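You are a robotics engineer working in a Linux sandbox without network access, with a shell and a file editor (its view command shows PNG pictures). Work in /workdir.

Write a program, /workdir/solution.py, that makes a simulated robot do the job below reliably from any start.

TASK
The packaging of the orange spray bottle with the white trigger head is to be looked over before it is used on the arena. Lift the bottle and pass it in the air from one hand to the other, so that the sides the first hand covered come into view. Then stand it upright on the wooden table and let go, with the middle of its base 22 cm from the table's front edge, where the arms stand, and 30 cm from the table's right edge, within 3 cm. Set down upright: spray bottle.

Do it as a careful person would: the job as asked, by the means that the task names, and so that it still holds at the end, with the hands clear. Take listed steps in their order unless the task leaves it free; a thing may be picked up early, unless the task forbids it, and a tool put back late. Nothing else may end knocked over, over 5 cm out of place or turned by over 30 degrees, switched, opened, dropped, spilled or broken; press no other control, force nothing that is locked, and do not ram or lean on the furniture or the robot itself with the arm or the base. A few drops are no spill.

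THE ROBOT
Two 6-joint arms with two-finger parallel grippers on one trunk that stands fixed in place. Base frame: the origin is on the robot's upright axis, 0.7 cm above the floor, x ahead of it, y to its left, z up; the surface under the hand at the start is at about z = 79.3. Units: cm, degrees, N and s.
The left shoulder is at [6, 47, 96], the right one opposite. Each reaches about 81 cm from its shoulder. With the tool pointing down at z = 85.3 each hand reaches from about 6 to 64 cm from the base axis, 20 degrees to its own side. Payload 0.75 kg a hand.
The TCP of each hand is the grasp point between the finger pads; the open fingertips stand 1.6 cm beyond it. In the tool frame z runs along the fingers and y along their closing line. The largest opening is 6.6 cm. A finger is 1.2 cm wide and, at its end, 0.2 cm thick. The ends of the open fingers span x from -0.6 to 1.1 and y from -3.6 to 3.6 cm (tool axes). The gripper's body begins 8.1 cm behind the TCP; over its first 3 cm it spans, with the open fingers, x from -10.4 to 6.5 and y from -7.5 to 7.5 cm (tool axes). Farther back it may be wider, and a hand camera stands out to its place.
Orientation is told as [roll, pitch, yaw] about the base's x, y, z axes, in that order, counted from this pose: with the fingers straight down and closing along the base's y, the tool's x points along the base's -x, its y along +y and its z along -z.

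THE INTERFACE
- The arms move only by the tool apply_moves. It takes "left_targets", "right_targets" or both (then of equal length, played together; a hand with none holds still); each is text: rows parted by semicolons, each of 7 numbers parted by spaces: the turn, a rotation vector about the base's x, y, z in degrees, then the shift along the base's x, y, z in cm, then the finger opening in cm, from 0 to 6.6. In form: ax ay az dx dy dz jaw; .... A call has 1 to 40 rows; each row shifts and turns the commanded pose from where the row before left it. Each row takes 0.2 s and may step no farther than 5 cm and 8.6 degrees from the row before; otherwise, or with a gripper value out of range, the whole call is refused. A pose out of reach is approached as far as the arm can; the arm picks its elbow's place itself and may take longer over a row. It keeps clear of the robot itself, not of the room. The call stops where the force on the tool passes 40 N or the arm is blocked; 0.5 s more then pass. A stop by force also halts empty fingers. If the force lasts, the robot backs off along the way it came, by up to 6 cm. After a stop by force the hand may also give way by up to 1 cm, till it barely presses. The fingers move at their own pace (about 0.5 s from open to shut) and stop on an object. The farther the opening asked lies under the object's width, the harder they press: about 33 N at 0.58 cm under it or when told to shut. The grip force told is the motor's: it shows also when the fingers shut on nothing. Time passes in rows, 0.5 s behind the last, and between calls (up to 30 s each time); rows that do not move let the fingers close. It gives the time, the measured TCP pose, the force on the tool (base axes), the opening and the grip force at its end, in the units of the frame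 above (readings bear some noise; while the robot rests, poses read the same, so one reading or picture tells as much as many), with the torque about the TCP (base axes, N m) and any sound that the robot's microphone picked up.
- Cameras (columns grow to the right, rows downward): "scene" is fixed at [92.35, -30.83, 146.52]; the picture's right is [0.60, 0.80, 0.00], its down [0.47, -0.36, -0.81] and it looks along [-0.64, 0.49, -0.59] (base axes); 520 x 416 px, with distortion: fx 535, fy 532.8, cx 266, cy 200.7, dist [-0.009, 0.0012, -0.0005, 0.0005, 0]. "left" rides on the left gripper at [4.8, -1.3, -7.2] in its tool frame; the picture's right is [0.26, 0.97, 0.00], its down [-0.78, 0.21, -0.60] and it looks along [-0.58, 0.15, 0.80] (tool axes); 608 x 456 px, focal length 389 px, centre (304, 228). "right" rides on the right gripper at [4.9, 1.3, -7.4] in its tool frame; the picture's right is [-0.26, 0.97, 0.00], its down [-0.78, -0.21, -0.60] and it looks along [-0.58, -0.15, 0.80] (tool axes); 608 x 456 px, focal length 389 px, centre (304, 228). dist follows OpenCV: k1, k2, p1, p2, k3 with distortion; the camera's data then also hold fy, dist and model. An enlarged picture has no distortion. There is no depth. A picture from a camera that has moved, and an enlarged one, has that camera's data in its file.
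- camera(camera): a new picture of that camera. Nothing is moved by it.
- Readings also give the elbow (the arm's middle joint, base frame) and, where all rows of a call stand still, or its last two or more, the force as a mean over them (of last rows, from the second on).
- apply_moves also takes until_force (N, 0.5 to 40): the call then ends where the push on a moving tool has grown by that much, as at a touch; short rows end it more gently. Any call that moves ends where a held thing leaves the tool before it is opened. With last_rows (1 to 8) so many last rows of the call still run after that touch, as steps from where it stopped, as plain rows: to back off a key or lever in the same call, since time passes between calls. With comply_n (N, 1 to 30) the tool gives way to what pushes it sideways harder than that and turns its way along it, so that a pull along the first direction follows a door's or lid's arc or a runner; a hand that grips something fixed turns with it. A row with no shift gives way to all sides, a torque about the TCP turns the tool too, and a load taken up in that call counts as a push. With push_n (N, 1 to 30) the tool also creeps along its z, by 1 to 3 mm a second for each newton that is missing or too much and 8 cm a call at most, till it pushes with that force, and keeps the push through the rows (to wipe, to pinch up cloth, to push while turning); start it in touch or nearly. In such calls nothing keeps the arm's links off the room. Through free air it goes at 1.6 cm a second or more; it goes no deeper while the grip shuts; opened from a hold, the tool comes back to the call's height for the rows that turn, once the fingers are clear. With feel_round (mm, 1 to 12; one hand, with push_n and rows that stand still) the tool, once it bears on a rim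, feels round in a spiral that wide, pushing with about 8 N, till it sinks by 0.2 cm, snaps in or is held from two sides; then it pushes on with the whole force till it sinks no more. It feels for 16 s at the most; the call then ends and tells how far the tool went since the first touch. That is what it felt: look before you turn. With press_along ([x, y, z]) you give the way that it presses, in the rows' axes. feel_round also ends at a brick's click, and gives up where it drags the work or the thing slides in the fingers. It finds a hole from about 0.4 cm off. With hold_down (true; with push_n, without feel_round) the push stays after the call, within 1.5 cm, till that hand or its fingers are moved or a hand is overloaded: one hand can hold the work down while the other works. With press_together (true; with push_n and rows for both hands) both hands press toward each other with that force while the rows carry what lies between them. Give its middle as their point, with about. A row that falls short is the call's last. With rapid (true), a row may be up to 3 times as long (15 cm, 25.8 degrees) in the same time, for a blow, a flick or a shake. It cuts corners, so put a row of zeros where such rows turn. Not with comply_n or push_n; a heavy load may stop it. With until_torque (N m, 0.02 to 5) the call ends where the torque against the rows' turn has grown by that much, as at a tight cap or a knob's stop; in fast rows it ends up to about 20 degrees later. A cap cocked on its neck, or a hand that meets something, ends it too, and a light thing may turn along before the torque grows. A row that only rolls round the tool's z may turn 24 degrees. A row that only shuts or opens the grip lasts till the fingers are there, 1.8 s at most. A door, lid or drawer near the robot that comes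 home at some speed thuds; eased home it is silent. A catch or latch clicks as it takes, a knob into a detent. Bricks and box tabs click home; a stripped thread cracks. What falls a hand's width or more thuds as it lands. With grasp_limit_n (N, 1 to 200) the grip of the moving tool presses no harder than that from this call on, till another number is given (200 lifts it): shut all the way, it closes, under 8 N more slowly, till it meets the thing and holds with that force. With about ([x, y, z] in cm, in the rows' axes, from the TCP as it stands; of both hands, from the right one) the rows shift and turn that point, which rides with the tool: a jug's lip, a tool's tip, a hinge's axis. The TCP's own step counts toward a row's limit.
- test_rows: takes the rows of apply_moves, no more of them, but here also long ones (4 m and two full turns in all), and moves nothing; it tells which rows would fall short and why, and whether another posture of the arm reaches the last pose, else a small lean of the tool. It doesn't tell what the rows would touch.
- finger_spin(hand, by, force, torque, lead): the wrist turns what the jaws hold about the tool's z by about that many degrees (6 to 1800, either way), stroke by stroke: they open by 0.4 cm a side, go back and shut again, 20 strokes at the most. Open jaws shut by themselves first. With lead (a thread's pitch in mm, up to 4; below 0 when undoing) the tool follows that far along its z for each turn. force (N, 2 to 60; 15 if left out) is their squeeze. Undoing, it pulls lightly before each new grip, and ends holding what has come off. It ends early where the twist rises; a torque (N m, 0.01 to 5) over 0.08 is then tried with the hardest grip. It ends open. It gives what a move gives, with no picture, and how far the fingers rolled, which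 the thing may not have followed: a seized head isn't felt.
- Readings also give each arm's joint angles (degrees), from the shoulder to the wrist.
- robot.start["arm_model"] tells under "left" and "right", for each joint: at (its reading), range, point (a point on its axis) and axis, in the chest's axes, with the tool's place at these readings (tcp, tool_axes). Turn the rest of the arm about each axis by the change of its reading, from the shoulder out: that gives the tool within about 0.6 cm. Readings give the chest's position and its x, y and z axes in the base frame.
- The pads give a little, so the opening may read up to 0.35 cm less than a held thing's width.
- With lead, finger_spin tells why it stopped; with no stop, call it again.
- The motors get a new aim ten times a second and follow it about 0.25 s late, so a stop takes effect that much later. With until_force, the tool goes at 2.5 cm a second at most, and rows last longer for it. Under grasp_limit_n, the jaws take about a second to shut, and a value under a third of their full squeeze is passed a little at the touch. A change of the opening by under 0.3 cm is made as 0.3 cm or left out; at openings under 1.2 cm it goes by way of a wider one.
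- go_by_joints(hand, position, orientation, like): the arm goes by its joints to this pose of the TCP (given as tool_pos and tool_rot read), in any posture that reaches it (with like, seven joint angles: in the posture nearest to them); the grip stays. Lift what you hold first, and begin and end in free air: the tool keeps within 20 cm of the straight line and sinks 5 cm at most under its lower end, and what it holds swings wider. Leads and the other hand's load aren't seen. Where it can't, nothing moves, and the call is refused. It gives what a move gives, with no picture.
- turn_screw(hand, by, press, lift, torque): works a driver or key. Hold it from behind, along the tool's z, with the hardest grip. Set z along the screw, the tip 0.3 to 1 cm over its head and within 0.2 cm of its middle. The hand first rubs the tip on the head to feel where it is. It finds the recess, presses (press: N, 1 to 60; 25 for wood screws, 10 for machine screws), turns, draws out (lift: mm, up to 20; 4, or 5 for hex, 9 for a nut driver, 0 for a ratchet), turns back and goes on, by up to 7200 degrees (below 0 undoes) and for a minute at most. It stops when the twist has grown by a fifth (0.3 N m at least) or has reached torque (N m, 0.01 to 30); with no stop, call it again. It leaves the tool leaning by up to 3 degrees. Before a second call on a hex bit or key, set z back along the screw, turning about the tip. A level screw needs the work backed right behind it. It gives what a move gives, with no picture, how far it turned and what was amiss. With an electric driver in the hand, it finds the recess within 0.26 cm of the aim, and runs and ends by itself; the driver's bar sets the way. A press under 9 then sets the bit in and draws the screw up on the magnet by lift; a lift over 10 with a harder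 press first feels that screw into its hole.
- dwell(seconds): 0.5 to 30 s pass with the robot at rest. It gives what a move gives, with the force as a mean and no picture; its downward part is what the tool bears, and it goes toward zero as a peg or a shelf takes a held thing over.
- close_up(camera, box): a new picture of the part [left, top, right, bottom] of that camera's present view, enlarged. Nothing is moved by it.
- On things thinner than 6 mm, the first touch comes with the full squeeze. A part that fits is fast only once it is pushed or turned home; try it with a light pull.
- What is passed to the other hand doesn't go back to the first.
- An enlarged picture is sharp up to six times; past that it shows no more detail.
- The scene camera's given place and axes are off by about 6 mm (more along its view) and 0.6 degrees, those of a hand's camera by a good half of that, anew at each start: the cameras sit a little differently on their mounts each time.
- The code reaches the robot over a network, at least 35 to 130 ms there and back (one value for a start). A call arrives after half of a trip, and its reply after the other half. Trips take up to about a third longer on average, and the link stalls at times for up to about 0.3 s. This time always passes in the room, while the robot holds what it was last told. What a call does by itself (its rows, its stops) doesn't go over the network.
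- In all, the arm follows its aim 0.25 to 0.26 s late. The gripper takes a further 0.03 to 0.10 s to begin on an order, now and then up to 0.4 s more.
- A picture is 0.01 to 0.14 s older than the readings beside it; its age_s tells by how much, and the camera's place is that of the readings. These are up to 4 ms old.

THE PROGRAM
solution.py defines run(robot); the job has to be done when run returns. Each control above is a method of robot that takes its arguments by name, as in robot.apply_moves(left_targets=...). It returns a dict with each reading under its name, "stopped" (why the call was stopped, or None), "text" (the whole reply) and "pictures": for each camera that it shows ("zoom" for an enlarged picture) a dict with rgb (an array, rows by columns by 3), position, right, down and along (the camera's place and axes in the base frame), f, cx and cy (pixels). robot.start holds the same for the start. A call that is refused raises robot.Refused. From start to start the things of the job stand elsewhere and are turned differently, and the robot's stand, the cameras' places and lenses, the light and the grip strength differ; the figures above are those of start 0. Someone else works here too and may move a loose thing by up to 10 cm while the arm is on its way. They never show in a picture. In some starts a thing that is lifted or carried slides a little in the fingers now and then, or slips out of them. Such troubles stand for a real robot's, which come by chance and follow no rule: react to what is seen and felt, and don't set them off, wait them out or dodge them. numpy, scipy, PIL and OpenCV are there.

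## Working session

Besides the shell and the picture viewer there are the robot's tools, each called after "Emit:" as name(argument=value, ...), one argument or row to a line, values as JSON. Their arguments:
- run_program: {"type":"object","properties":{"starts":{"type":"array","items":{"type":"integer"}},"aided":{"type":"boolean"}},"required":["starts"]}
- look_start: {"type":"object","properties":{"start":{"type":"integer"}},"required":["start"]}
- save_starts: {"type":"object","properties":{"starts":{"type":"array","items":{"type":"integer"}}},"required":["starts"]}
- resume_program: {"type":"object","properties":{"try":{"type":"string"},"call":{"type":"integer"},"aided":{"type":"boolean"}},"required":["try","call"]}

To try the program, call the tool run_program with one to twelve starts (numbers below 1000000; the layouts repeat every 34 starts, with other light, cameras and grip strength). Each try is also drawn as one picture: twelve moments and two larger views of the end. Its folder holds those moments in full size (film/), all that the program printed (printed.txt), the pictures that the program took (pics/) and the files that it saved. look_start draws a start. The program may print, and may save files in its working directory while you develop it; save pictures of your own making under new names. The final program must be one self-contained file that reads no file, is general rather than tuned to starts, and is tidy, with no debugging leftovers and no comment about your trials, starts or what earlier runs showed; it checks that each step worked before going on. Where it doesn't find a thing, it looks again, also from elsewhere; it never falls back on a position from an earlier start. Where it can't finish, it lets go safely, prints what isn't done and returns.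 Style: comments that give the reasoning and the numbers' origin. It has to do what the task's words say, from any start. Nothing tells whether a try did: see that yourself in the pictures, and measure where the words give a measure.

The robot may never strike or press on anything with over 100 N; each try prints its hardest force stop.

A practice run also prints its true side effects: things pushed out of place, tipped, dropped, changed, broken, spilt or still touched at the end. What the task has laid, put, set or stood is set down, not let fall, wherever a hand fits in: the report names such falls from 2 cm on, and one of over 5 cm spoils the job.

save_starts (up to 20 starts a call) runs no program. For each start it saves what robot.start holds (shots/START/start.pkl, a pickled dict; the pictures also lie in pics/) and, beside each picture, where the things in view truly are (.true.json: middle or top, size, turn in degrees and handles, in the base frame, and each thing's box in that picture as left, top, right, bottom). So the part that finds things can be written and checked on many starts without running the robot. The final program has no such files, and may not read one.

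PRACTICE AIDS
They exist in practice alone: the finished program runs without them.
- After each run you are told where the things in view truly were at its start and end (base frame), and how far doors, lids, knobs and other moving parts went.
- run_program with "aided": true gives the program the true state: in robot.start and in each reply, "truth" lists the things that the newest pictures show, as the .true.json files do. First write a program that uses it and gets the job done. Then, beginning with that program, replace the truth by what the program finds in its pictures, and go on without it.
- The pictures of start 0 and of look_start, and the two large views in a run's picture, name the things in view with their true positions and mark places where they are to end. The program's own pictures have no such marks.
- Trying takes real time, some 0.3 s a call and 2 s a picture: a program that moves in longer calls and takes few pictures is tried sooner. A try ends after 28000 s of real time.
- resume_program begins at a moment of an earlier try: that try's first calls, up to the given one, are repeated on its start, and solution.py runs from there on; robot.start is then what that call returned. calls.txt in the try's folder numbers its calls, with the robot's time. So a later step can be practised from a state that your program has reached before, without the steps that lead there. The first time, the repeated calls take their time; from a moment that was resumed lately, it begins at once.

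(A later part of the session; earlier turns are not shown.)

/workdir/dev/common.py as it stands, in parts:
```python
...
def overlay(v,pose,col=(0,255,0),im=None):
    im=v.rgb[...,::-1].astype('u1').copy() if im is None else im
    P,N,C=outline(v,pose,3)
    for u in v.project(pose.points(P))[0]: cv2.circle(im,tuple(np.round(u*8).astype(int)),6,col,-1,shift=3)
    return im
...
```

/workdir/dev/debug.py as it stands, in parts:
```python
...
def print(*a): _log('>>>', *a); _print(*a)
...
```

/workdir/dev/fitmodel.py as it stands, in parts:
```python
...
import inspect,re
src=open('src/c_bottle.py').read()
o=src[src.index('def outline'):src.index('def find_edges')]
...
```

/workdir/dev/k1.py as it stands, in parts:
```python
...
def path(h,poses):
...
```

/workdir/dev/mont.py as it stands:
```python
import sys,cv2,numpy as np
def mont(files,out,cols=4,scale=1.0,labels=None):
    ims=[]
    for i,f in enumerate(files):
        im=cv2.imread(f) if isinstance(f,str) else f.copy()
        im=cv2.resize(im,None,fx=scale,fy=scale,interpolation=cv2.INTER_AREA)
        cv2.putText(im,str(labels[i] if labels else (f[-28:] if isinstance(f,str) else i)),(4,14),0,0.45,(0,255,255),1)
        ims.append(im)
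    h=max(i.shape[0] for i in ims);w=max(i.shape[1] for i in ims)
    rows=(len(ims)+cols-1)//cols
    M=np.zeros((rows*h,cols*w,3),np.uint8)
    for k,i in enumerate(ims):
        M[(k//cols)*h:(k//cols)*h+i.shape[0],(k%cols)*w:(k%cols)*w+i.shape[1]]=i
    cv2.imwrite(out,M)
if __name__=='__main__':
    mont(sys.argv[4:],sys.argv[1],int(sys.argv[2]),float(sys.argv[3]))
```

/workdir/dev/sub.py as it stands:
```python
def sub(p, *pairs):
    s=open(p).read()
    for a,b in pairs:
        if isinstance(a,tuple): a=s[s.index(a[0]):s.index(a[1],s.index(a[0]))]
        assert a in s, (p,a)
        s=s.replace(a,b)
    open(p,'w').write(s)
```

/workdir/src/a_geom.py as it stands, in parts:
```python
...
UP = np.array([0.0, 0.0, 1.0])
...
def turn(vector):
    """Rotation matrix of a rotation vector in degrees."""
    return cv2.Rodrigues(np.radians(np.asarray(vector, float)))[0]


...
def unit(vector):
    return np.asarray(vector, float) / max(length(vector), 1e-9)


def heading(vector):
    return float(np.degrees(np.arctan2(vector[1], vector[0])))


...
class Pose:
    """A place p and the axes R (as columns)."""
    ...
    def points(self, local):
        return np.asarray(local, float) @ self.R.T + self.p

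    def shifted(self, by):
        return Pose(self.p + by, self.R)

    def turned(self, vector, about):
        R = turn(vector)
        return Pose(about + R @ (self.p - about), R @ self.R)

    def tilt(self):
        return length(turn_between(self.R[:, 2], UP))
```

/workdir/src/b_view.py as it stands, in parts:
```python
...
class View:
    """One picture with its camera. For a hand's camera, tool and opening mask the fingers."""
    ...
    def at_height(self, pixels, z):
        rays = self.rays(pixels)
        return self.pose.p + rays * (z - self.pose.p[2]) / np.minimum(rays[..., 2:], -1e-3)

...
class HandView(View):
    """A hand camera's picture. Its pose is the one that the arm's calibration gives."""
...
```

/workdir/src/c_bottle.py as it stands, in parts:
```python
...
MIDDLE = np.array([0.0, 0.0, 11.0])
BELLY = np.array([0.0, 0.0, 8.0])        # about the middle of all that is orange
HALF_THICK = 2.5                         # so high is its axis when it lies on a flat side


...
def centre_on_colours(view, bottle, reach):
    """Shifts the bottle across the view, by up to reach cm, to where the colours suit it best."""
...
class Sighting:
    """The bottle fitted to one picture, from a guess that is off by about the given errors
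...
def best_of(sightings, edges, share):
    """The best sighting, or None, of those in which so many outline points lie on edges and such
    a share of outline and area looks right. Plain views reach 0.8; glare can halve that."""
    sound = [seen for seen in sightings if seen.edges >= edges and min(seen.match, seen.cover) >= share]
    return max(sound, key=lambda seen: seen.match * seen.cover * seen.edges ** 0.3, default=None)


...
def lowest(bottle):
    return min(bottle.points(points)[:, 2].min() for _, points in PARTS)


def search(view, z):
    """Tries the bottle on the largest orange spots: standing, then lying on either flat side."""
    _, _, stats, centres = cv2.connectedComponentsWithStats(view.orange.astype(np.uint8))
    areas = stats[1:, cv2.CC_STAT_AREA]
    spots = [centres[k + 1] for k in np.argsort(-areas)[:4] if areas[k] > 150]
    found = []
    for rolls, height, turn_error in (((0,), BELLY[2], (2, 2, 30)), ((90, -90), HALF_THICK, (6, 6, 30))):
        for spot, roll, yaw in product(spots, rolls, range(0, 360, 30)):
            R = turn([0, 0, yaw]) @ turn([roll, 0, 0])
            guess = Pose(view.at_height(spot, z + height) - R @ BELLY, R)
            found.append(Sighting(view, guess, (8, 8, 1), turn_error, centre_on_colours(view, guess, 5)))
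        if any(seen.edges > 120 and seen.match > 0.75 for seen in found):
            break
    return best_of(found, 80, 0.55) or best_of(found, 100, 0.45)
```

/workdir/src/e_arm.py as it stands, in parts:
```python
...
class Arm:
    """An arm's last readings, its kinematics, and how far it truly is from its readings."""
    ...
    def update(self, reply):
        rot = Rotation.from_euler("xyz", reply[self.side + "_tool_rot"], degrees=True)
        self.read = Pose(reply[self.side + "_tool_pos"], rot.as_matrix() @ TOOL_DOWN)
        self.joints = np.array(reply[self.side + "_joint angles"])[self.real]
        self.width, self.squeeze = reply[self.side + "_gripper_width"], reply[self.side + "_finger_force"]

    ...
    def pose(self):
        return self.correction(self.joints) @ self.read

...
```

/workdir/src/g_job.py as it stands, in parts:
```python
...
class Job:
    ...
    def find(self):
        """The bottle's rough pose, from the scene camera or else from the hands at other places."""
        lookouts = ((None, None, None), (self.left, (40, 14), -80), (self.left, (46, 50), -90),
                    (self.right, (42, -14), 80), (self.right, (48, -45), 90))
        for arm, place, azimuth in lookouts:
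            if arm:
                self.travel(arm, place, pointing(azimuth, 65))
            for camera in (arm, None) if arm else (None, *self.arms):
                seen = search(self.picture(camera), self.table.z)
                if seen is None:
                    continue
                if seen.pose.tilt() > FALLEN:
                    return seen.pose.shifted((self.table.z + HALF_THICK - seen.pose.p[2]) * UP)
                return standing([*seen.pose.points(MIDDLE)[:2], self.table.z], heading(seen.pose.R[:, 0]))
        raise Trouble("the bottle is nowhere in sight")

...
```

```bash
cd /workdir && python3 dev/sum.py 022; sed -n '/GOAL/,$p' runs/022_start4/log.txt | cut -c1-230 | head -90
```

```text
022_start3 est [0.5 0.6] end [0. 1.] ('2217', [0.33, 0.4]) look 138/0.76/0.92 hand 28/0.41/0.80 BAD 1 stops 1
   the left hand has lost the bottle | mid [51.7  0.4 90.8] foot 79.5 yaw 108 tilt 0 -> mid [51.   0.6 90.8] foot 79.5 yaw 108 tilt 0
022_start4 est [0.3 0.4] end [-26.   25.3] ('1159', [0.4, 0.38]) look 149/0.79/0.79 hand 56/0.85/0.90 BAD 5 stops 2
   the left hand has lost the bottle | mid [36.2 14.2 90.6] foot 79.4 yaw 94 tilt 0 -> mid [35.3 14.7 90.6] foot 79.4 yaw 97 tilt 0
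   the left hand has lost the bottle | mid [35.3 14.7 90.6] foot 79.4 yaw 97 tilt 0 -> mid [22.3 13.9 83.9] foot 79.0 yaw 95 tilt 79
   the bottle isn't where it was | mid [22.3 13.9 83.9] foot 79.0 yaw 95 tilt 79 -> mid [22.3 13.9 83.9] foot 79.0 yaw 95 tilt 79
   the bottle isn't where it was | mid [22.3 13.9 83.9] foot 79.0 yaw 95 tilt 79 -> mid [22.3 13.9 83.9] foot 79.0 yaw 95 tilt 79
   the bottle isn't where it was | mid [22.3 13.9 83.9] foot 79.0 yaw 95 tilt 79 -> mid [22.3 13.9 83.9] foot 79.0 yaw 95 tilt 79
   the bottle isn't where it was | mid [22.3 13.9 83.9] foot 79.0 yaw 95 tilt 79 -> mid [22.3 13.9 83.9] foot 79.0 yaw 95 tilt 79
   the bottle isn't where it was | mid [22.3 13.9 83.9] foot 79.0 yaw 95 tilt 79 -> None
022_start12 est [-0.2  0.4] end [-0.5  0.2] ('903', [0.38, 0.34]) look 135/0.76/0.89 hand 20/0.40/0.70 BAD 5 stops 0
022_start14 est [-0.4 -0.2] end [0.1 0.4] ('1503', [0.39, 0.39]) look 131/0.77/0.88 hand 42/0.48/0.95 BAD 0 stops 0
022_start16 est [-0.7  0.3] end [-0.9 -1. ] ('1432', [0.34, 0.4]) look 130/0.72/0.91 hand 35/0.41/0.83 BAD 0 stops 0
022_start17 est [-0.   0.3] end [-0.5  0.5] ('1104', [0.39, 0.39]) look 139/0.75/0.89 hand 38/0.48/0.91 BAD 0 stops 0
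022_start18 est [-0.4  0.1] end [-0.3  0.4] ('1464', [0.33, 0.36]) look 119/0.73/0.91 hand 37/0.46/0.88 BAD 0 stops 0
022_start19 est [-1.  -0.1] end [-0.5 -0.3] ('1267', [0.31, 0.36]) look 104/0.73/0.92 hand 34/0.54/0.89 BAD 2 stops 0
022_start20 est [-0.7 -0.3] end [-0.4  0.5] ('1219', [0.39, 0.39]) look 130/0.72/0.87 hand 24/0.40/0.88 BAD 0 stops 0
022_start21 est [-0.8 -0.1] end [-0.4 -0.4] ('951', [0.35, 0.37]) look 123/0.74/0.88 hand 31/0.42/0.95 BAD 4 stops 2
   the left hand has lost the bottle | mid [42.7  6.6 90.4] foot 79.1 yaw 95 tilt 0 -> mid [41.7  7.2 90.4] foot 79.1 yaw 96 tilt 0
   the left hand has lost the bottle | mid [41.6  7.2 90.4] foot 79.1 yaw 96 tilt 0 -> mid [40.6  7.7 90.4] foot 79.1 yaw 97 tilt 0
GOAL [48.68, -11.04, 79.39] yaw 4.5
  look 24 scene  199 0.88 0.85 mid [36.2 13.8 91.2] foot 80.0 yaw 94 tilt [-0.1 -0.5] tcp  | TRUE mid [36.2 14.2 90.6] foot 79.4 yaw 94 tilt 0
#25 31s l 3 [-2.4 -3.8  1.9] -> [ 35.5  20.2 115.2] F [14. -1.  4.] w 6.61 0.1 
  look 26 left  163 0.90 0.79 mid [36.6 14.5 91.5] foot 80.3 yaw 95 tilt [-0.1  0.3] tcp [ 5.7  0.5 34.3] | TRUE mid [36.2 14.2 90.6] foot 79.4 yaw 94 tilt 0
#27 33s l 6 [ 0.8 -3.  -8.4] -> [ 35.7  17.3 107.7] F [2. 2. 5.] w 6.61 0.0 
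#28 34s l 2 [ 0.6 -0.2 -0.9] -> [ 36.1  17.1 106.4] F [-10.   4.  -0.] w 6.61 0.0 
  look 29 left  170 0.91 0.91 mid [36.6 14.4 91. ] foot 79.8 yaw 95 tilt [0.  0.2] tcp [ 2.9  0.1 26. ] | TRUE mid [36.2 14.2 90.6] foot 79.4 yaw 94 tilt 0
#30 36s l 6 [ 0.4 -2.7 -5.6] -> [ 36.7  14.4 101.2] F [-0.  1.  6.] w 6.61 0.1 
#31 37s l 2 [-0.2 -0.  -0.4] -> [ 36.6  14.4 100.8] F [3. 1. 6.] w 6.61 0.1 
  look 32 left  173 0.79 0.94 mid [36.6 14.3 90.8] foot 79.5 yaw 95 tilt [0.1 0.2] tcp [ 0.4 -0.1 20.6] | TRUE mid [36.2 14.2 90.6] foot 79.4 yaw 94 tilt 0
#33 38s l 2 [-0.1 -0.2 -0.3] -> [ 36.5  14.2 100.5] F [-1.  2.  4.] w 6.61 0.1 
#34 40s l 3 [0. 0. 0.] -> [ 36.4  14.2 100.4] F [-6.  3.  2.] w 2.38 20.7 
  look 35 left  56 0.85 0.90 mid [36.6 14.3 90.8] foot 79.5 yaw 94 tilt [0.4 0.5] tcp [ 0.2  0.2 20.2] | TRUE mid [36.2 14.2 90.6] foot 79.4 yaw 94 tilt 0
#36 43s l 9 [-0.2  0.1  7.4] -> [ 36.6  14.2 106. ] F [-0. -0.  1.] w 1.88 0.1 stopped in row 8 (left hand): the held thing left the tool; the commanded p
>>> Trouble: the left hand has lost the bottle
#37 45s r 7 [-0.2 -7.   2.9] -> [ 40.2 -29.9 104.9] F [ 1.  2. -9.] w 6.61 0.2 
#38 46s r 5 [-0.5 -5.  10.5] -> [ 40.2 -35.1 115.5] F [ 2.  2. -8.] w 6.61 0.0 
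#39 48s r 5 [-2.6 -1.2 -0.2] -> [ 37.4 -36.3 115.4] F [ 3.  0. -8.] w 6.61 0.2 
#40 50s l 3 [0. 0. 0.] -> [ 36.6  14.2 106. ] F [-1. -0. -0.] w 6.61 0.1 
#41 52s l 7 [-0.5  6.3  5.1] -> [ 36.4  20.2 110.2] F [ 1. -3. -9.] w 6.61 0.1 
#42 53s l 4 [-0.4  4.5  4.9] -> [ 36.2  24.8 115.3] F [ 2. -2. -8.] w 6.61 0.0 
#43 54s l 5 [ 1.5 11.1 -0.2] -> [ 37.1  35.9 116. ] F [-11.  -4.  -6.] w 6.61 0.1 
  look 44 scene  196 0.88 0.85 mid [35.4 14.3 91.3] foot 80.0 yaw 96 tilt [ 0.  -0.4] tcp  | TRUE mid [35.3 14.7 90.6] foot 79.4 yaw 97 tilt 0
#45 57s l 7 [ -2.8 -15.1  -1. ] -> [ 34.8  20.8 114.3] F [13. -0.  4.] w 6.61 0.0 
  look 46 left  149 0.82 0.83 mid [35.8 15.1 91.6] foot 80.3 yaw 97 tilt [-0.2  0.2] tcp [ 5.7 -0.  33.4] | TRUE mid [35.3 14.7 90.6] foot 79.4 yaw 97 tilt 0
#47 59s l 5 [ 0.5 -3.  -7.5] -> [ 34.9  17.9 107.8] F [1. 2. 6.] w 6.61 0.1 
#48 60s l 2 [ 0.5 -0.2 -1. ] -> [ 35.2  17.7 106.5] F [-4.  3.  1.] w 6.61 0.0 
  look 49 left  172 0.91 0.91 mid [35.7 15.  91.1] foot 79.8 yaw 97 tilt [-0.   0.2] tcp [ 2.9  0.  26. ] | TRUE mid [35.3 14.7 90.6] foot 79.4 yaw 97 tilt 0
#50 62s l 6 [ 0.4 -2.7 -5.7] -> [ 35.7  14.9 101.1] F [2. 2. 7.] w 6.61 0.1 
#51 62s l 2 [-0.1  0.1 -0.3] -> [ 35.6  15.  100.8] F [ 3. -0.  6.] w 6.61 0.1 
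  look 52 left  183 0.84 0.95 mid [35.7 14.8 90.6] foot 79.4 yaw 97 tilt [0.7 0.1] tcp [ 0.5 -0.  20.6] | TRUE mid [35.3 14.7 90.6] foot 79.4 yaw 97 tilt 0
#53 64s l 2 [ 0.  -0.3 -0.4] -> [ 35.6  14.8 100.3] F [-6.  4.  1.] w 6.61 0.1 
#54 66s l 3 [0. 0. 0.] -> [ 35.6  14.8 100.3] F [-6.  3.  3.] w 2.38 20.9 
  look 55 left  60 0.85 0.91 mid [35.8 14.8 90.8] foot 79.5 yaw 97 tilt [0.2 0.1] tcp [ 0.2  0.2 20.1] | TRUE mid [35.3 14.7 90.6] foot 79.4 yaw 97 tilt 0
#56 69s l 9 [-0.2  0.1  7.4] -> [ 35.7  14.7 106.2] F [-0. -1.  0.] w 1.93 0.1 stopped in row 9 (left hand): the held thing left the tool; the commanded p
>>> Trouble: the left hand has lost the bottle
#57 70s r 2 [ 0.1  0.1 -0.2] -> [ 37.6 -36.3 115.3] F [ 7. -4.  5.] w 6.61 0.0 
#58 71s l 3 [0. 0. 0.] -> [ 35.7  14.7 106.2] F [-1. -1. -1.] w 6.58 0.1 
#59 73s l 7 [-0.8  6.2  5.2] -> [ 35.2  20.9 110.4] F [ 1. -4. -8.] w 6.58 0.0 
#60 74s l 4 [-0.6  4.4  4.5] -> [ 34.8  25.2 115.3] F [ 1. -2. -8.] w 6.58 0.0 
#61 76s l 5 [ 2.9 10.7 -0.2] -> [ 37.2  36.  115.9] F [-9. -4. -4.] w 6.58 0.0 
  look 62 scene  125 0.59 0.72 mid [19.1 16.  82.4] foot 81.3 yaw 89 tilt [ -0.8 -84.4] tcp  | TRUE mid [22.3 13.9 83.9] foot 79.0 yaw 95 tilt 79
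#63 80s JOINTS left [ 85.7 -24.1   0.   98.4   0.   91.2  86. ] -> [ 85.5 -22.7   0.   99.1   0.2  91.5  85.8] [  8.1  19.8 113.5] None
#64 81s l 2 [-0.1  0.2  1.1] -> [  8.   20.  114.5] F [ 2. -2. -6.] w 6.58 0.1 
#65 83s l 7 [  0.1  -0.1 -15.1] -> [  8.   20.2 100.5] F [-1. -5.  6.] w 4.48 0.1 
  look 66 left BAD 29 0.10 0.50 mid [18.1 13.6 82.8] foot 81.8 yaw 92 tilt [  4.2 -84.8] tcp [  8.2 -16.   22.3] | TRUE mid [22.3 13.9 83.9] foot 79.0 yaw 95 tilt 79
>>> Trouble: the bottle isn't where it was
#67 84s r 2 [-0.1  0.1 -0.1] -> [ 37.6 -36.2 115.2] F [ 8. -4.  4.] w 6.61 0.0 
#68 86s l 7 [-0.3  2.1  8.7] -> [  7.8  22.1 108.4] F [ 1. -2. -8.] w 4.48 0.0 
#69 88s l 4 [-0.2  1.5  6.2] -> [  7.5  23.4 114.8] F [ 1. -2. -8.] w 4.48 0.0 
#70 91s JOINTS left [-12.6  -5.9   0.  102.2  64.3  99.4  77.5] -> [-12.4  -5.9   0.  102.4  63.8  99.2  77.4] [ 37.6  35.9 114.8] None
#71 92s l 2 [0.  0.  0.2] -> [ 37.7  36.  114.9] F [-5. -4. -1.] w 6.58 0.0 
  look 72 scene  123 0.58 0.72 mid [19.2 15.9 82.4] foot 81.3 yaw 89 tilt [ -0.4 -84.2] tcp  | TRUE mid [22.3 13.9 83.9] foot 79.0 yaw 95 tilt 79
#73 96s JOINTS left [ 85.1 -23.9   0.   98.2   0.4  91.2  85.7] -> [ 84.7 -22.7   0.   99.1   0.8  91.3  85.5] [  8.2  19.8 113.5] None
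#74 97s l 2 [-0.1  0.2  1.1] -> [  8.2  19.8 114.6] F [ 2. -3. -7.] w 6.58 0.0 
#75 99s l 7 [  0.1  -0.  -15. ] -> [  8.1  20.2 100.5] F [-1. -4.  6.] w 4.48 0.0 
  look 76 left BAD 13 0.05 0.45 mid [19.4 12.9 82.4] foot 81.1 yaw 92 tilt [  4.4 -82.9] tcp [  9.1 -15.7  24. ] | TRUE mid [22.3 13.9 83.9] foot 79.0 yaw 95 tilt 79
>>> Trouble: the bottle isn't where it was
#77 100s r 2 [-0.1 -0.   0.1] -> [ 37.6 -36.2 115.2] F [ 8. -4.  5.] w 6.61 0.2 
#78 102s l 7 [-0.3  2.1  8.7] -> [  8.   22.1 108.4] F [ 2. -3. -7.] w 4.48 0.1 
#79 103s l 4 [-0.2  1.5  6.2] -> [  7.8  23.4 114.8] F [-2. -1. -9.] w 4.48 0.0 
#80 106s JOINTS left [-12.6  -5.9   0.  102.2  64.3  99.4  77.5] -> [-12.4  -5.8   0.  102.2  63.7  99.2  77.5] [ 37.7  35.9 114.8] None
#81 107s l 2 [-0.   0.   0.2] -> [ 37.7  35.9 115. ] F [-0. -2.  2.] w 6.58 0.1 
  look 82 scene  126 0.58 0.73 mid [19.3 15.9 82.5] foot 81.3 yaw 90 tilt [ -0.  -83.9] tcp  | TRUE mid [22.3 13.9 83.9] foot 79.0 yaw 95 tilt 79
#83 111s JOINTS left [ 84.3 -23.6   0.   98.    0.9  91.2  85.3] -> [ 83.8 -22.4   0.   99.    1.4  91.2  85.2] [  8.5  19.6 113.5] None
#84 112s l 2 [-0.1  0.2  1.1] -> [  8.4  19.7 114.7] F [ 2. -3. -5.] w 6.58 0.0 
#85 114s l 6 [  0.  -0. -15.] -> [  8.4  19.9 100.6] F [ 0. -5.  6.] w 4.48 0.1 
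  look 86 left BAD 18 0.06 0.45 mid [19.7 13.1 82.2] foot 80.8 yaw 94 tilt [  5.9 -82.6] tcp [  8.6 -16.1  23.9] | TRUE mid [22.3 13.9 83.9] foot 79.0 yaw 95 tilt 79
>>> Trouble: the bottle isn't where it was
#87 115s r 2 [-0.1 -0.   0.1] -> [ 37.5 -36.2 115.1] F [11. -2.  5.] w 6.61 0.0 
#88 117s l 7 [-0.3  2.1  8.7] -> [  8.1  21.9 108.6] F [-0. -3. -7.] w 4.48 0.1 
#89 119s l 4 [-0.2  1.5  6. ] -> [  7.9  23.3 114.8] F [ 1. -1. -8.] w 4.48 0.1 
#90 121s JOINTS left [-12.6  -5.9   0.  102.2  64.3  99.4  77.5] -> [-12.3  -5.9   0.  102.2  63.7  99.1  77.8] [ 37.6  35.8 114.8] None
#91 122s l 2 [0.  0.1 0.2] -> [ 37.8  35.9 115. ] F [-0. -2.  3.] w 6.58 0.1 
  look 92 scene  125 0.59 0.72 mid [19.2 15.9 82.4] foot 81.3 yaw 89 tilt [ -0.4 -84.1] tcp  | TRUE mid [22.3 13.9 83.9] foot 79.0 yaw 95 tilt 79
#93 127s JOINTS left [ 85.  -23.9   0.   98.2   0.5  91.2  85.7] -> [ 84.8 -22.6   0.   98.9   0.8  91.4  85.5] [  8.2  19.7 113.6] None
#94 128s l 2 [-0.   0.2  1. ] -> [  8.2  19.9 114.5] F [ 1. -2. -6.] w 6.58 0.1 
#95 130s l 6 [  0.   -0.2 -14.9] -> [  8.3  19.9 100.6] F [ 1. -4.  6.] w 4.48 0.1 
  look 96 left BAD 12 0.04 0.49 mid [18.7 12.7 82.8] foot 81.6 yaw 90 tilt [  0.8 -83.5] tcp [  8.4 -15.7  23.3] | TRUE mid [22.3 13.9 83.9] foot 79.0 yaw 95 tilt 79
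>>> Trouble: the bottle isn't where it was
#97 131s r 2 [-0.  -0.   0.1] -> [ 37.6 -36.2 115.1] F [10. -5.  3.] w 6.61 0.0 
#98 133s l 7 [-0.3  2.1  8.7] -> [  8.   22.  108.5] F [ 1. -3. -8.] w 4.48 0.0 
#99 134s l 4 [-0.2  1.5  6.1] -> [  7.8  23.2 114.8] F [ 2. -0. -9.] w 4.48 0.1 
#100 137s JOINTS left [-12.6  -5.9   0.  102.2  64.3  99.4  77.5] -> [-12.4  -5.8   0.  102.2  63.7  99.3  77.6] [ 37.7  35.9 114.7] None
#101 138s l 2 [ 0.  -0.   0.3] -> [ 37.8  35.9 115. ] F [3. 0. 4.] w 6.58 0.1 
  look 102 scene  118 0.56 0.72 mid [19.1 16.  82.4] foot 81.2 yaw 89 tilt [ -0.6 -84.3] tcp  | TRUE mid [22.3 13.9 83.9] foot 79.0 yaw 95 tilt 79
#103 142s JOINTS left [ 85.5 -24.1   0.   98.4   0.2  91.2  85.9] -> [ 85.3 -22.8   0.   99.3   0.5  91.4  85.9] [  8.1  19.8 113.5] None
#104 143s l 2 [-0.   0.2  1.1] -> [  8.1  20.  114.7] F [ 2. -3. -7.] w 6.58 0.1 
#105 145s l 7 [  0.1  -0.1 -15.1] -> [  7.9  20.1 100.5] F [-1. -2.  7.] w 4.48 0.0 
  look 106 left BAD 31 0.11 0.51 mid [18.1 13.6 82.9] foot 81.8 yaw 92 tilt [  4.  -84.5] tcp [  7.9 -15.9  22.5] | TRUE mid [22.3 13.9 83.9] foot 79.0 yaw 95 tilt 79
```

View /workdir/runs/022_start4/film.png

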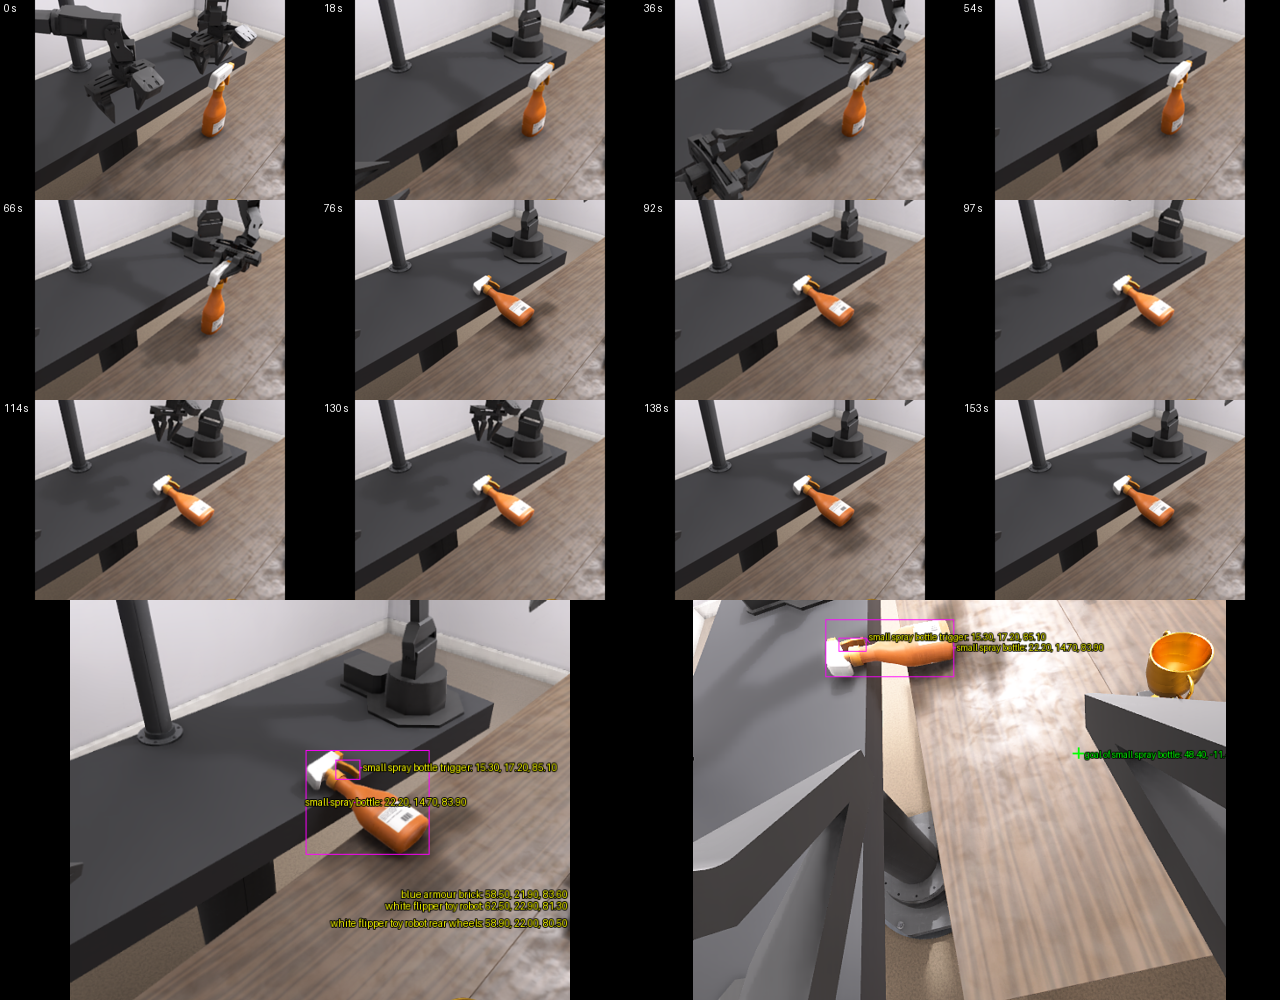

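```bash
cd /workdir && python3 dev/mont.py /tmp/m.jpg 3 0.8 runs/022_start4/fit_062_scene.jpg runs/022_start4/fit_066_left.jpg runs/022_start4/fit_076_left.jpg; cat dev/knock.py; for s in 3 21; do grep -B3 -A1 "lost" runs/022_start$s/log.txt | cut -c1-200; done
```

```text
# ---- dev only: topple the bottle first, to practise standing it up
_CASES = {(48, 9): (180, False), (36, 15): (0, False), (42, 24): (-70, False), (43, 0): (170, True), (41, 9): (-40, True), (50, 17): (150, False),
          (52, 32): (200, False), (50, 21): (110, False), (51, 10): (-150, True), (36, 13): (20, True)}
_attempt = Job.attempt
def _first(self):
    Job.attempt = _attempt
    self.picture()
    t = [t for t in _S['truth'] if t['name'] == 'small spray bottle'][0]['centre']
    az, self.passed = _CASES[min(_CASES, key=lambda k: length(np.subtract(k, t[:2])))]
    d = turn([0, 0, az])[:, 0]; a = self.left; R = pointing(-90, 35)
    self.withdraw(self.right); self.park(self.right)
    p = np.array([t[0], t[1] - .3, self.table.z + 21]); back = 3.5 + 5 * abs(d[1])
    a.jaw = 0
    self.move({a: Pose(p - back * d + 13 * UP, R)}); self.settle(a, Pose(p - back * d, R), 3, .6)
    self.move({a: Pose(p + 6 * d, R)}, 1.5); self.move({a: a.pose.shifted(14 * UP)})
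    self.clear(); _log('>>> KNOCKED', az)
    return _attempt(self)
Job.attempt = _first
#33 42s l 3 [0. 0. 0.] -> [50.3 -0.9 99.2] F [-11.   7.   3.] w 2.38 22.7 
  look 34 left  49 1.00 0.98 mid [52.4 -0.2 91.1] foot 79.8 yaw 108 tilt [-1.2  0.3] tcp [ 0.4  0.2 20.4] | TRUE mid [51.7  0.4 90.8] foot 79.5 yaw 108 tilt 0
#35 45s l 9 [0.3 0.1 7.3] -> [ 50.9  -1.1 103.9] F [ 8. -6.  3.] w 1.86 0.0 stopped in row 9 (left hand): the held thing left the tool; the commanded p
>>> Trouble: the left hand has lost the bottle
#36 47s r 6 [-0.5 -7.   2.3] -> [ 39.8 -30.1 104.5] F [ 3.  2. -9.] w 6.61 0.0 
#32 41s l 3 [0. 0. 0.] -> [42.5  7.2 99.8] F [1. 0. 6.] w 2.38 19.1 
  look 33 left  50 0.85 0.95 mid [42.2  6.6 90.3] foot 79.1 yaw 95 tilt [1.2 0. ] tcp [ 0.4 -0.1 20.6] | TRUE mid [42.7  6.6 90.4] foot 79.1 yaw 95 tilt 0
#34 44s l 9 [0.  0.  7.5] -> [ 42.7   7.1 104.7] F [ 1. -2.  1.] w 1.78 0.1 stopped in row 8 (left hand): the held thing left the tool; the commanded p
>>> Trouble: the left hand has lost the bottle
#35 46s r 6 [ 0.3 -7.   2.7] -> [ 40.6 -30.  104.8] F [ 1.  2. -9.] w 6.6 0.2 
--
#49 66s l 3 [0. 0. 0.] -> [41.4  7.8 99.7] F [-1.  2.  4.] w 2.38 18.7 
  look 50 left  53 0.85 0.95 mid [41.1  7.  90.3] foot 79.0 yaw 96 tilt [ 0.1 -0.4] tcp [ 0.5 -0.1 20.6] | TRUE mid [41.6  7.2 90.4] foot 79.1 yaw 96 tilt 0
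#51 69s l 9 [0.  0.  7.5] -> [ 41.6   7.7 104.7] F [-3.  1. -2.] w 1.78 0.2 stopped in row 9 (left hand): the held thing left the tool; the commanded p
>>> Trouble: the left hand has lost the bottle
#52 70s r 2 [-0.   0.2 -0.3] -> [ 39.1 -36.2 114.6] F [10. -3.  4.] w 6.6 0.0 
```

View /tmp/m.jpg

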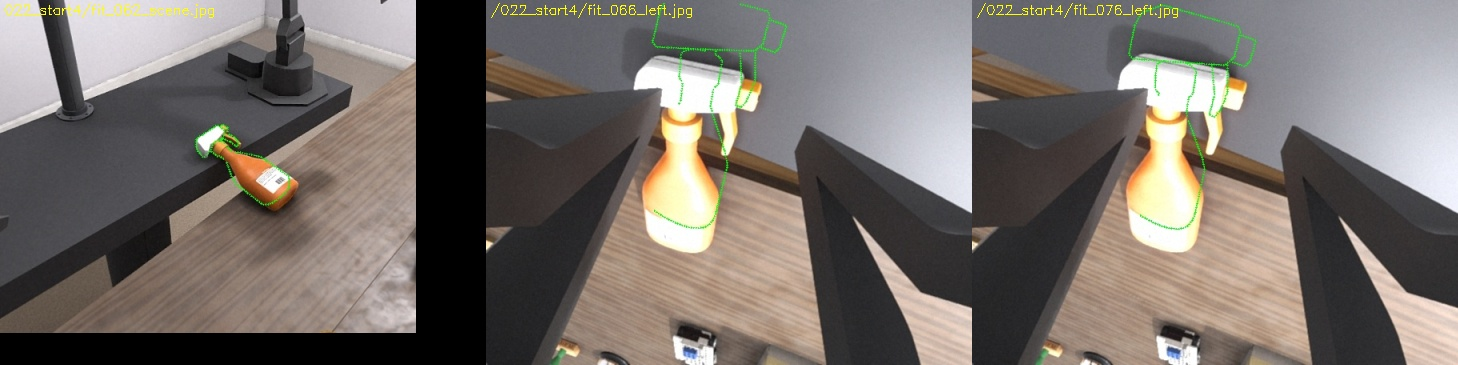

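```bash
cd /workdir && cat > dev/lying.py <<'E'
exec(open('dev/common.py').read())
def load(run):
    S=pickle.load(open(f'runs/{run}/log.pkl','rb')); out={}
    for call,cam,raw,last,truth,cal in S['pics']:
        if cam=='scene': v=View(raw)
        else:
            a=Arm(cam,S['start']); a.update(last); a.offsets,a.mount=cal[:2]; a.wood=cal[2] if len(cal)>2 else None
            v=HandView(raw,a)
        b=[t for t in truth or [] if t['name']=='small spray bottle']
        out[call]=(cam,v,b[0] if b else None)
    return S,out
def masks(v):
    im=v.rgb[...,::-1].astype('u1').copy()//2
    im[v.orange]=(0,128,255); im[v.white]=(255,255,255); im[~v.free]//=3
    return im
def ps(p): return 'mid %s low %.1f head %.0f tilt %.0f'%(np.round(p.points([.8,0,11.25]),1),lowest(p),heading(p.R[:,2]),p.tilt())
E
python3 - <<'E'
exec(open('/workdir/dev/lying.py').read())
S,V=load('022_start4')
for c in (62,66): cv2.imwrite(f'/tmp/k{c}.jpg',masks(V[c][1]))
z=S['table'][0][2]; v=V[62][1]
s=search(v,z); print(ps(s.pose),s.edges,s.match,s.cover,V[62][2])
for rise in (0,6,12,18,24):
    g=s.pose; g=g.turned((rise-(90-g.tilt()))*unit(np.cross(g.R[:,2],UP)),g.points(MIDDLE))
    ray=g.points(MIDDLE)-v.pose.p; g=g.shifted(ray*(z-lowest(g))/ray[2])
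    t=Sighting(v,g,(8,8,1),(6,6,30),centre_on_colours(v,g,5)); print(rise,ps(g),'->',ps(t.pose),t.edges,round(t.match,2),round(t.cover,2))
    cv2.imwrite(f'/tmp/r{rise}.jpg',cv2.resize(overlay(v,t.pose)[130:290,210:410],None,fx=3,fy=3))
E
python3 dev/mont.py /tmp/m.jpg 3 0.8 /tmp/k62.jpg /tmp/k66.jpg /tmp/r0.jpg /tmp/r6.jpg /tmp/r12.jpg /tmp/r24.jpg
```

```text
mid [19.1 16.8 82.5] low 78.9 head 179 tilt 84 125 0.5924170616113744 0.7227990033222591 {'name': 'small spray bottle', 'centre': [22.2, 14.7, 83.9], 'size': [9.9, 5.2, 22.5], 'yaw': -85.0, 'tilt': 79, 'foot_top_z': [79.0, 88.8]}
0 mid [18.7 17.2 82. ] low 79.4 head 179 tilt 90 -> mid [19.1 16.7 82.5] low 78.9 head 179 tilt 85 130 0.61 0.72
6 mid [19.7 16.2 83.1] low 79.4 head 179 tilt 84 -> mid [20.7 15.7 83.5] low 79.5 head -178 tilt 82 136 0.62 0.75
12 mid [20.6 15.2 84.1] low 79.4 head 179 tilt 78 -> mid [22.2 14.7 84.5] low 80.1 head -175 tilt 79 172 0.74 0.75
18 mid [21.5 14.3 85.1] low 79.4 head 179 tilt 72 -> mid [22.4 14.5 84.7] low 80.3 head -176 tilt 80 178 0.77 0.75
24 mid [22.3 13.4 86. ] low 79.4 head 179 tilt 66 -> mid [22.6 14.5 85.4] low 79.3 head -174 tilt 69 84 0.35 0.69
```

View /tmp/m.jpg

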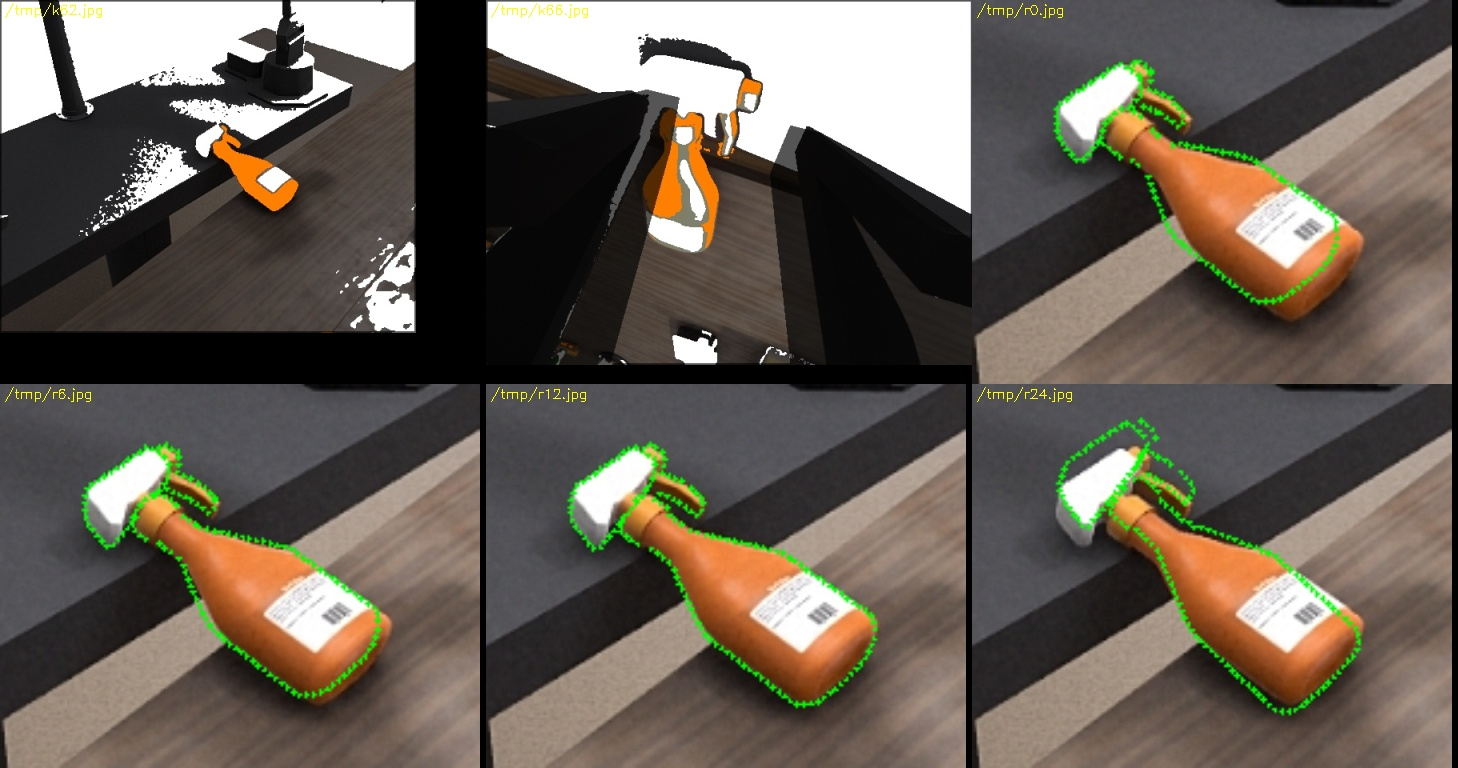

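```bash
cd /workdir && cp -r src src_bak22 && python3 - <<'E'
import sys; sys.path.insert(0,'dev')
from sub import sub
s=open('src/c_bottle.py').read()
i=s.index('def search(')
s=s[:i]+'''def search(view, z):
    """Tries the bottle on the largest orange spots: standing, then lying on either flat side,
    then with its head propped up on something."""
    _, _, stats, centres = cv2.connectedComponentsWithStats(view.orange.astype(np.uint8))
    areas = stats[1:, cv2.CC_STAT_AREA]
    spots = [centres[k + 1] for k in np.argsort(-areas)[:4] if areas[k] > 150]
    found = []
    for tilt, tilt_error in ((0, 2), (90, 6), (76, 6), (62, 6)):
        for spot, roll, yaw in product(spots, {tilt, -tilt}, range(0, 360, 30)):
            R = turn([0, 0, yaw]) @ turn([roll, 0, 0])
            guess = Pose(-R @ BELLY, R)
            guess = guess.shifted(view.at_height(spot, z - lowest(guess)))
            found.append(Sighting(view, guess, (8, 8, 1), (tilt_error, tilt_error, 30),
                                  centre_on_colours(view, guess, 5)))
        if any(seen.edges > 120 and seen.match > 0.75 for seen in found):
            break
    return best_of(found, 80, 0.55) or best_of(found, 100, 0.45)


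'''
open('src/c_bottle.py','w').write(s)
sub('src/g_job.py',("return seen.pose.shifted((self.table.z + HALF_THICK - seen.pose.p[2]) * UP)",
 "return seen.pose.shifted((self.table.z - lowest(seen.pose)) * UP)"))
sub('src/c_bottle.py',("HALF_THICK = 2.5                         # so high is its axis when it lies on a flat side\n",""))
E
grep -n HALF_THICK src/*; cat > /tmp/t1.py <<'E'
exec(open('/workdir/dev/lying.py').read())
from multiprocessing import Pool
cv2.setNumThreads(1)
def one(d):
    try: S,V=load(d[5:])
    except Exception as e: return [d+' '+repr(e)]
    if not S.get('table'): return []
    z=S['table'][0][2]; seen=set(); out=[]
    for c,(cam,v,b) in V.items():
        if cam=='scene' and b and (b.get('tilt') or 0)>20 and tuple(b['centre']) not in seen:
            seen.add(tuple(b['centre'])); t=time.process_time(); s=search(v,z)
            out.append('%s %d %s | true %s %s %.1fs'%(d[5:],c,s and (ps(s.pose)+' %d %.2f %.2f'%(s.edges,s.match,s.cover)),b['centre'],b['tilt'],time.process_time()-t))
    return out
ds=[d for d in sorted(glob.glob('runs/01[5-9]_*')+glob.glob('runs/02*_*')) if glob.glob(d+'/log.pkl')]
for o in Pool(4).map(one,ds):
    for l in o: print(l)
E
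OMP_NUM_THREADS=1 python3 /tmp/t1.py
```

```text
015_start0 36 mid [31.7  5.7 81.9] low 79.6 head -178 tilt 94 130 0.70 0.73 | true [31.7, 7.2, 81.5] 96 7.4s
015_start4 35 None | true [51.4, 16.8, 81.7] 95 2.0s
015_start4 119 mid [26.1 16.7 83.4] low 79.4 head -163 tilt 83 188 0.77 0.75 | true [26.6, 16.2, 83.3] 83 0.8s
015_start6 37 mid [31.7  2.9 82.5] low 80.2 head 172 tilt 95 97 0.68 0.74 | true [29.2, 1.8, 81.8] 95 7.3s
016_start0 35 mid [32.3  6.3 82.1] low 79.8 head -176 tilt 94 138 0.74 0.73 | true [32.2, 7.9, 81.5] 95 7.6s
016_start0 58 mid [33.8  4.6 81.7] low 79.4 head -177 tilt 93 120 0.62 0.74 | true [34.1, 5.9, 81.5] 95 7.6s
016_start0 81 mid [33.9  2.4 81.7] low 79.3 head 176 tilt 93 127 0.66 0.73 | true [34.3, 3.7, 81.5] 95 7.5s
016_start0 116 mid [37.8 21.3 82.6] low 80.4 head 175 tilt 95 135 0.76 0.73 | true [37.3, 23.6, 81.5] 95 2.4s
016_start22 36 None | true [57.3, 11.9, 82.6] 90 5.4s
016_start5 36 mid [32.7 19.3 82. ] low 79.6 head 174 tilt 96 129 0.75 0.69 | true [33.9, 18.5, 81.2] 98 5.2s
016_start6 35 mid [31.3  3.2 82.4] low 79.9 head 175 tilt 92 81 0.57 0.71 | true [29.3, 2.2, 81.8] 95 7.4s
016_start6 71 mid [ 33.2 -15.7  82.5] low 80.2 head 172 tilt 95 108 0.76 0.76 | true [30.9, -17.2, 81.8] 95 7.1s
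016_start6 95 mid [ 35.4 -14.5  82.5] low 80.2 head 175 tilt 94 101 0.72 0.75 | true [33.3, -15.9, 81.9] 95 7.2s
016_start6 118 mid [ 38.8 -12.7  82.5] low 80.2 head 175 tilt 94 105 0.72 0.75 | true [36.7, -14.0, 81.9] 95 7.2s
016_start6 140 mid [ 39.7 -12.3  82.5] low 80.2 head -180 tilt 94 104 0.72 0.75 | true [37.6, -13.7, 81.9] 95 7.4s
016_start7 36 mid [37.4  9.6 84.2] low 81.7 head -167 tilt 94 130 0.51 0.66 | true [36.1, 11.0, 82.9] 95 4.0s
016_start7 58 mid [38.2 11.1 84.3] low 82.0 head -161 tilt 95 174 0.70 0.74 | true [37.4, 11.0, 82.8] 95 1.9s
016_start7 79 mid [40.6 12.2 84.4] low 82.0 head -160 tilt 95 174 0.68 0.73 | true [39.8, 12.2, 82.9] 95 2.0s
016_start7 100 mid [43.  13.7 84.3] low 81.9 head -156 tilt 95 192 0.70 0.73 | true [42.3, 13.6, 82.9] 95 1.8s
016_start7 121 mid [47.5 17.5 84.1] low 81.6 head -155 tilt 95 203 0.69 0.73 | true [47.0, 17.3, 82.9] 95 3.7s
016_start7 133 mid [48.  17.8 84.2] low 81.6 head -156 tilt 95 198 0.68 0.73 | true [47.4, 17.7, 82.9] 95 3.8s
016_start7 168 mid [40.2 24.9 84.1] low 81.8 head -157 tilt 95 177 0.72 0.74 | true [39.6, 24.7, 82.8] 95 1.8s
017_start0 35 mid [32.7  6.2 82. ] low 79.7 head -179 tilt 94 129 0.69 0.73 | true [32.7, 7.7, 81.5] 95 7.4s
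017_start0 51 mid [32.6  6.3 82. ] low 79.7 head 180 tilt 94 132 0.71 0.72 | true [32.7, 7.8, 81.5] 95 7.6s
017_start1 37 mid [37.2 30.1 83.4] low 81.1 head 171 tilt 95 129 0.73 0.73 | true [35.1, 29.3, 82.1] 95 3.6s
017_start15 35 mid [52.3 16.1 83. ] low 80.7 head 24 tilt 94 132 0.55 0.59 | true [54.4, 15.4, 81.8] 95 7.5s
017_start15 72 mid [51.6 15.4 82.7] low 80.4 head 22 tilt 94 126 0.53 0.59 | true [53.4, 14.7, 81.8] 95 7.9s
017_start15 92 None | true [53.5, 14.5, 81.8] 95 8.0s
017_start15 147 mid [51.7 15.  82.9] low 80.6 head 18 tilt 94 110 0.46 0.59 | true [53.7, 14.3, 81.8] 95 7.7s
017_start6 35 mid [31.2  2.3 82.5] low 80.2 head 175 tilt 95 92 0.69 0.75 | true [28.7, 1.3, 81.9] 95 7.3s
017_start7 36 mid [36.7 10.2 84.7] low 82.4 head -179 tilt 94 179 0.79 0.73 | true [35.5, 10.2, 82.8] 95 1.8s
017_start7 64 mid [40.1 -8.8 84.9] low 82.6 head -177 tilt 95 181 0.69 0.73 | true [38.8, -9.0, 82.8] 95 4.1s
018_start0 35 mid [31.9  5.9 81.9] low 79.6 head -177 tilt 94 135 0.71 0.73 | true [32.0, 7.4, 81.5] 95 7.5s
018_start15 35 mid [52.7 16.2 82.6] low 80.3 head 23 tilt 93 116 0.49 0.57 | true [54.6, 15.5, 81.8] 95 7.8s
018_start15 82 None | true [24.5, 13.0, 5.0] 74 5.7s
018_start4 35 None | true [51.2, 16.8, 81.7] 95 2.0s
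018_start4 69 None | true [36.2, 36.9, 121.3] 161 1.0s
018_start4 74 None | true [37.7, 14.5, 120.9] 161 5.1s
018_start4 77 None | true [44.5, 50.9, 122.0] 162 0.0s
018_start4 86 None | true [36.6, 37.1, 120.8] 161 0.8s
018_start4 91 None | true [37.0, 14.1, 121.7] 161 4.8s
018_start4 94 None | true [44.4, 51.0, 122.0] 162 0.0s
018_start4 97 None | true [44.4, 51.0, 121.9] 162 0.0s
018_start4 103 None | true [36.6, 37.1, 121.0] 161 0.7s
018_start4 108 None | true [37.0, 14.1, 121.5] 161 4.7s
018_start4 111 None | true [44.5, 50.9, 122.1] 162 0.0s
018_start4 120 None | true [36.7, 37.3, 120.9] 161 0.7s
018_start4 125 None | true [37.0, 14.1, 121.6] 161 4.8s
018_start4 134 None | true [44.6, 50.9, 122.0] 162 0.0s
018_start4 137 None | true [36.7, 37.2, 121.0] 160 0.7s
018_start4 142 None | true [37.2, 14.0, 121.4] 161 4.8s
018_start4 145 None | true [44.3, 50.9, 122.1] 161 0.0s
018_start6 36 mid [32.6  4.6 82.5] low 80.3 head 178 tilt 95 99 0.70 0.74 | true [30.1, 3.5, 81.8] 95 6.6s
018_start6 56 mid [32.4 -3.  82.5] low 80.2 head -170 tilt 94 82 0.60 0.71 | true [30.1, -4.5, 81.9] 95 6.3s
018_start6 74 mid [32.5 -2.6 82.5] low 80.2 head -169 tilt 94 87 0.65 0.74 | true [30.0, -3.6, 81.8] 95 6.4s
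022_start4 62 mid [22.3 14.6 84.6] low 80.2 head -175 tilt 79 172 0.73 0.75 | true [22.2, 14.7, 83.9] 79 2.0s
```

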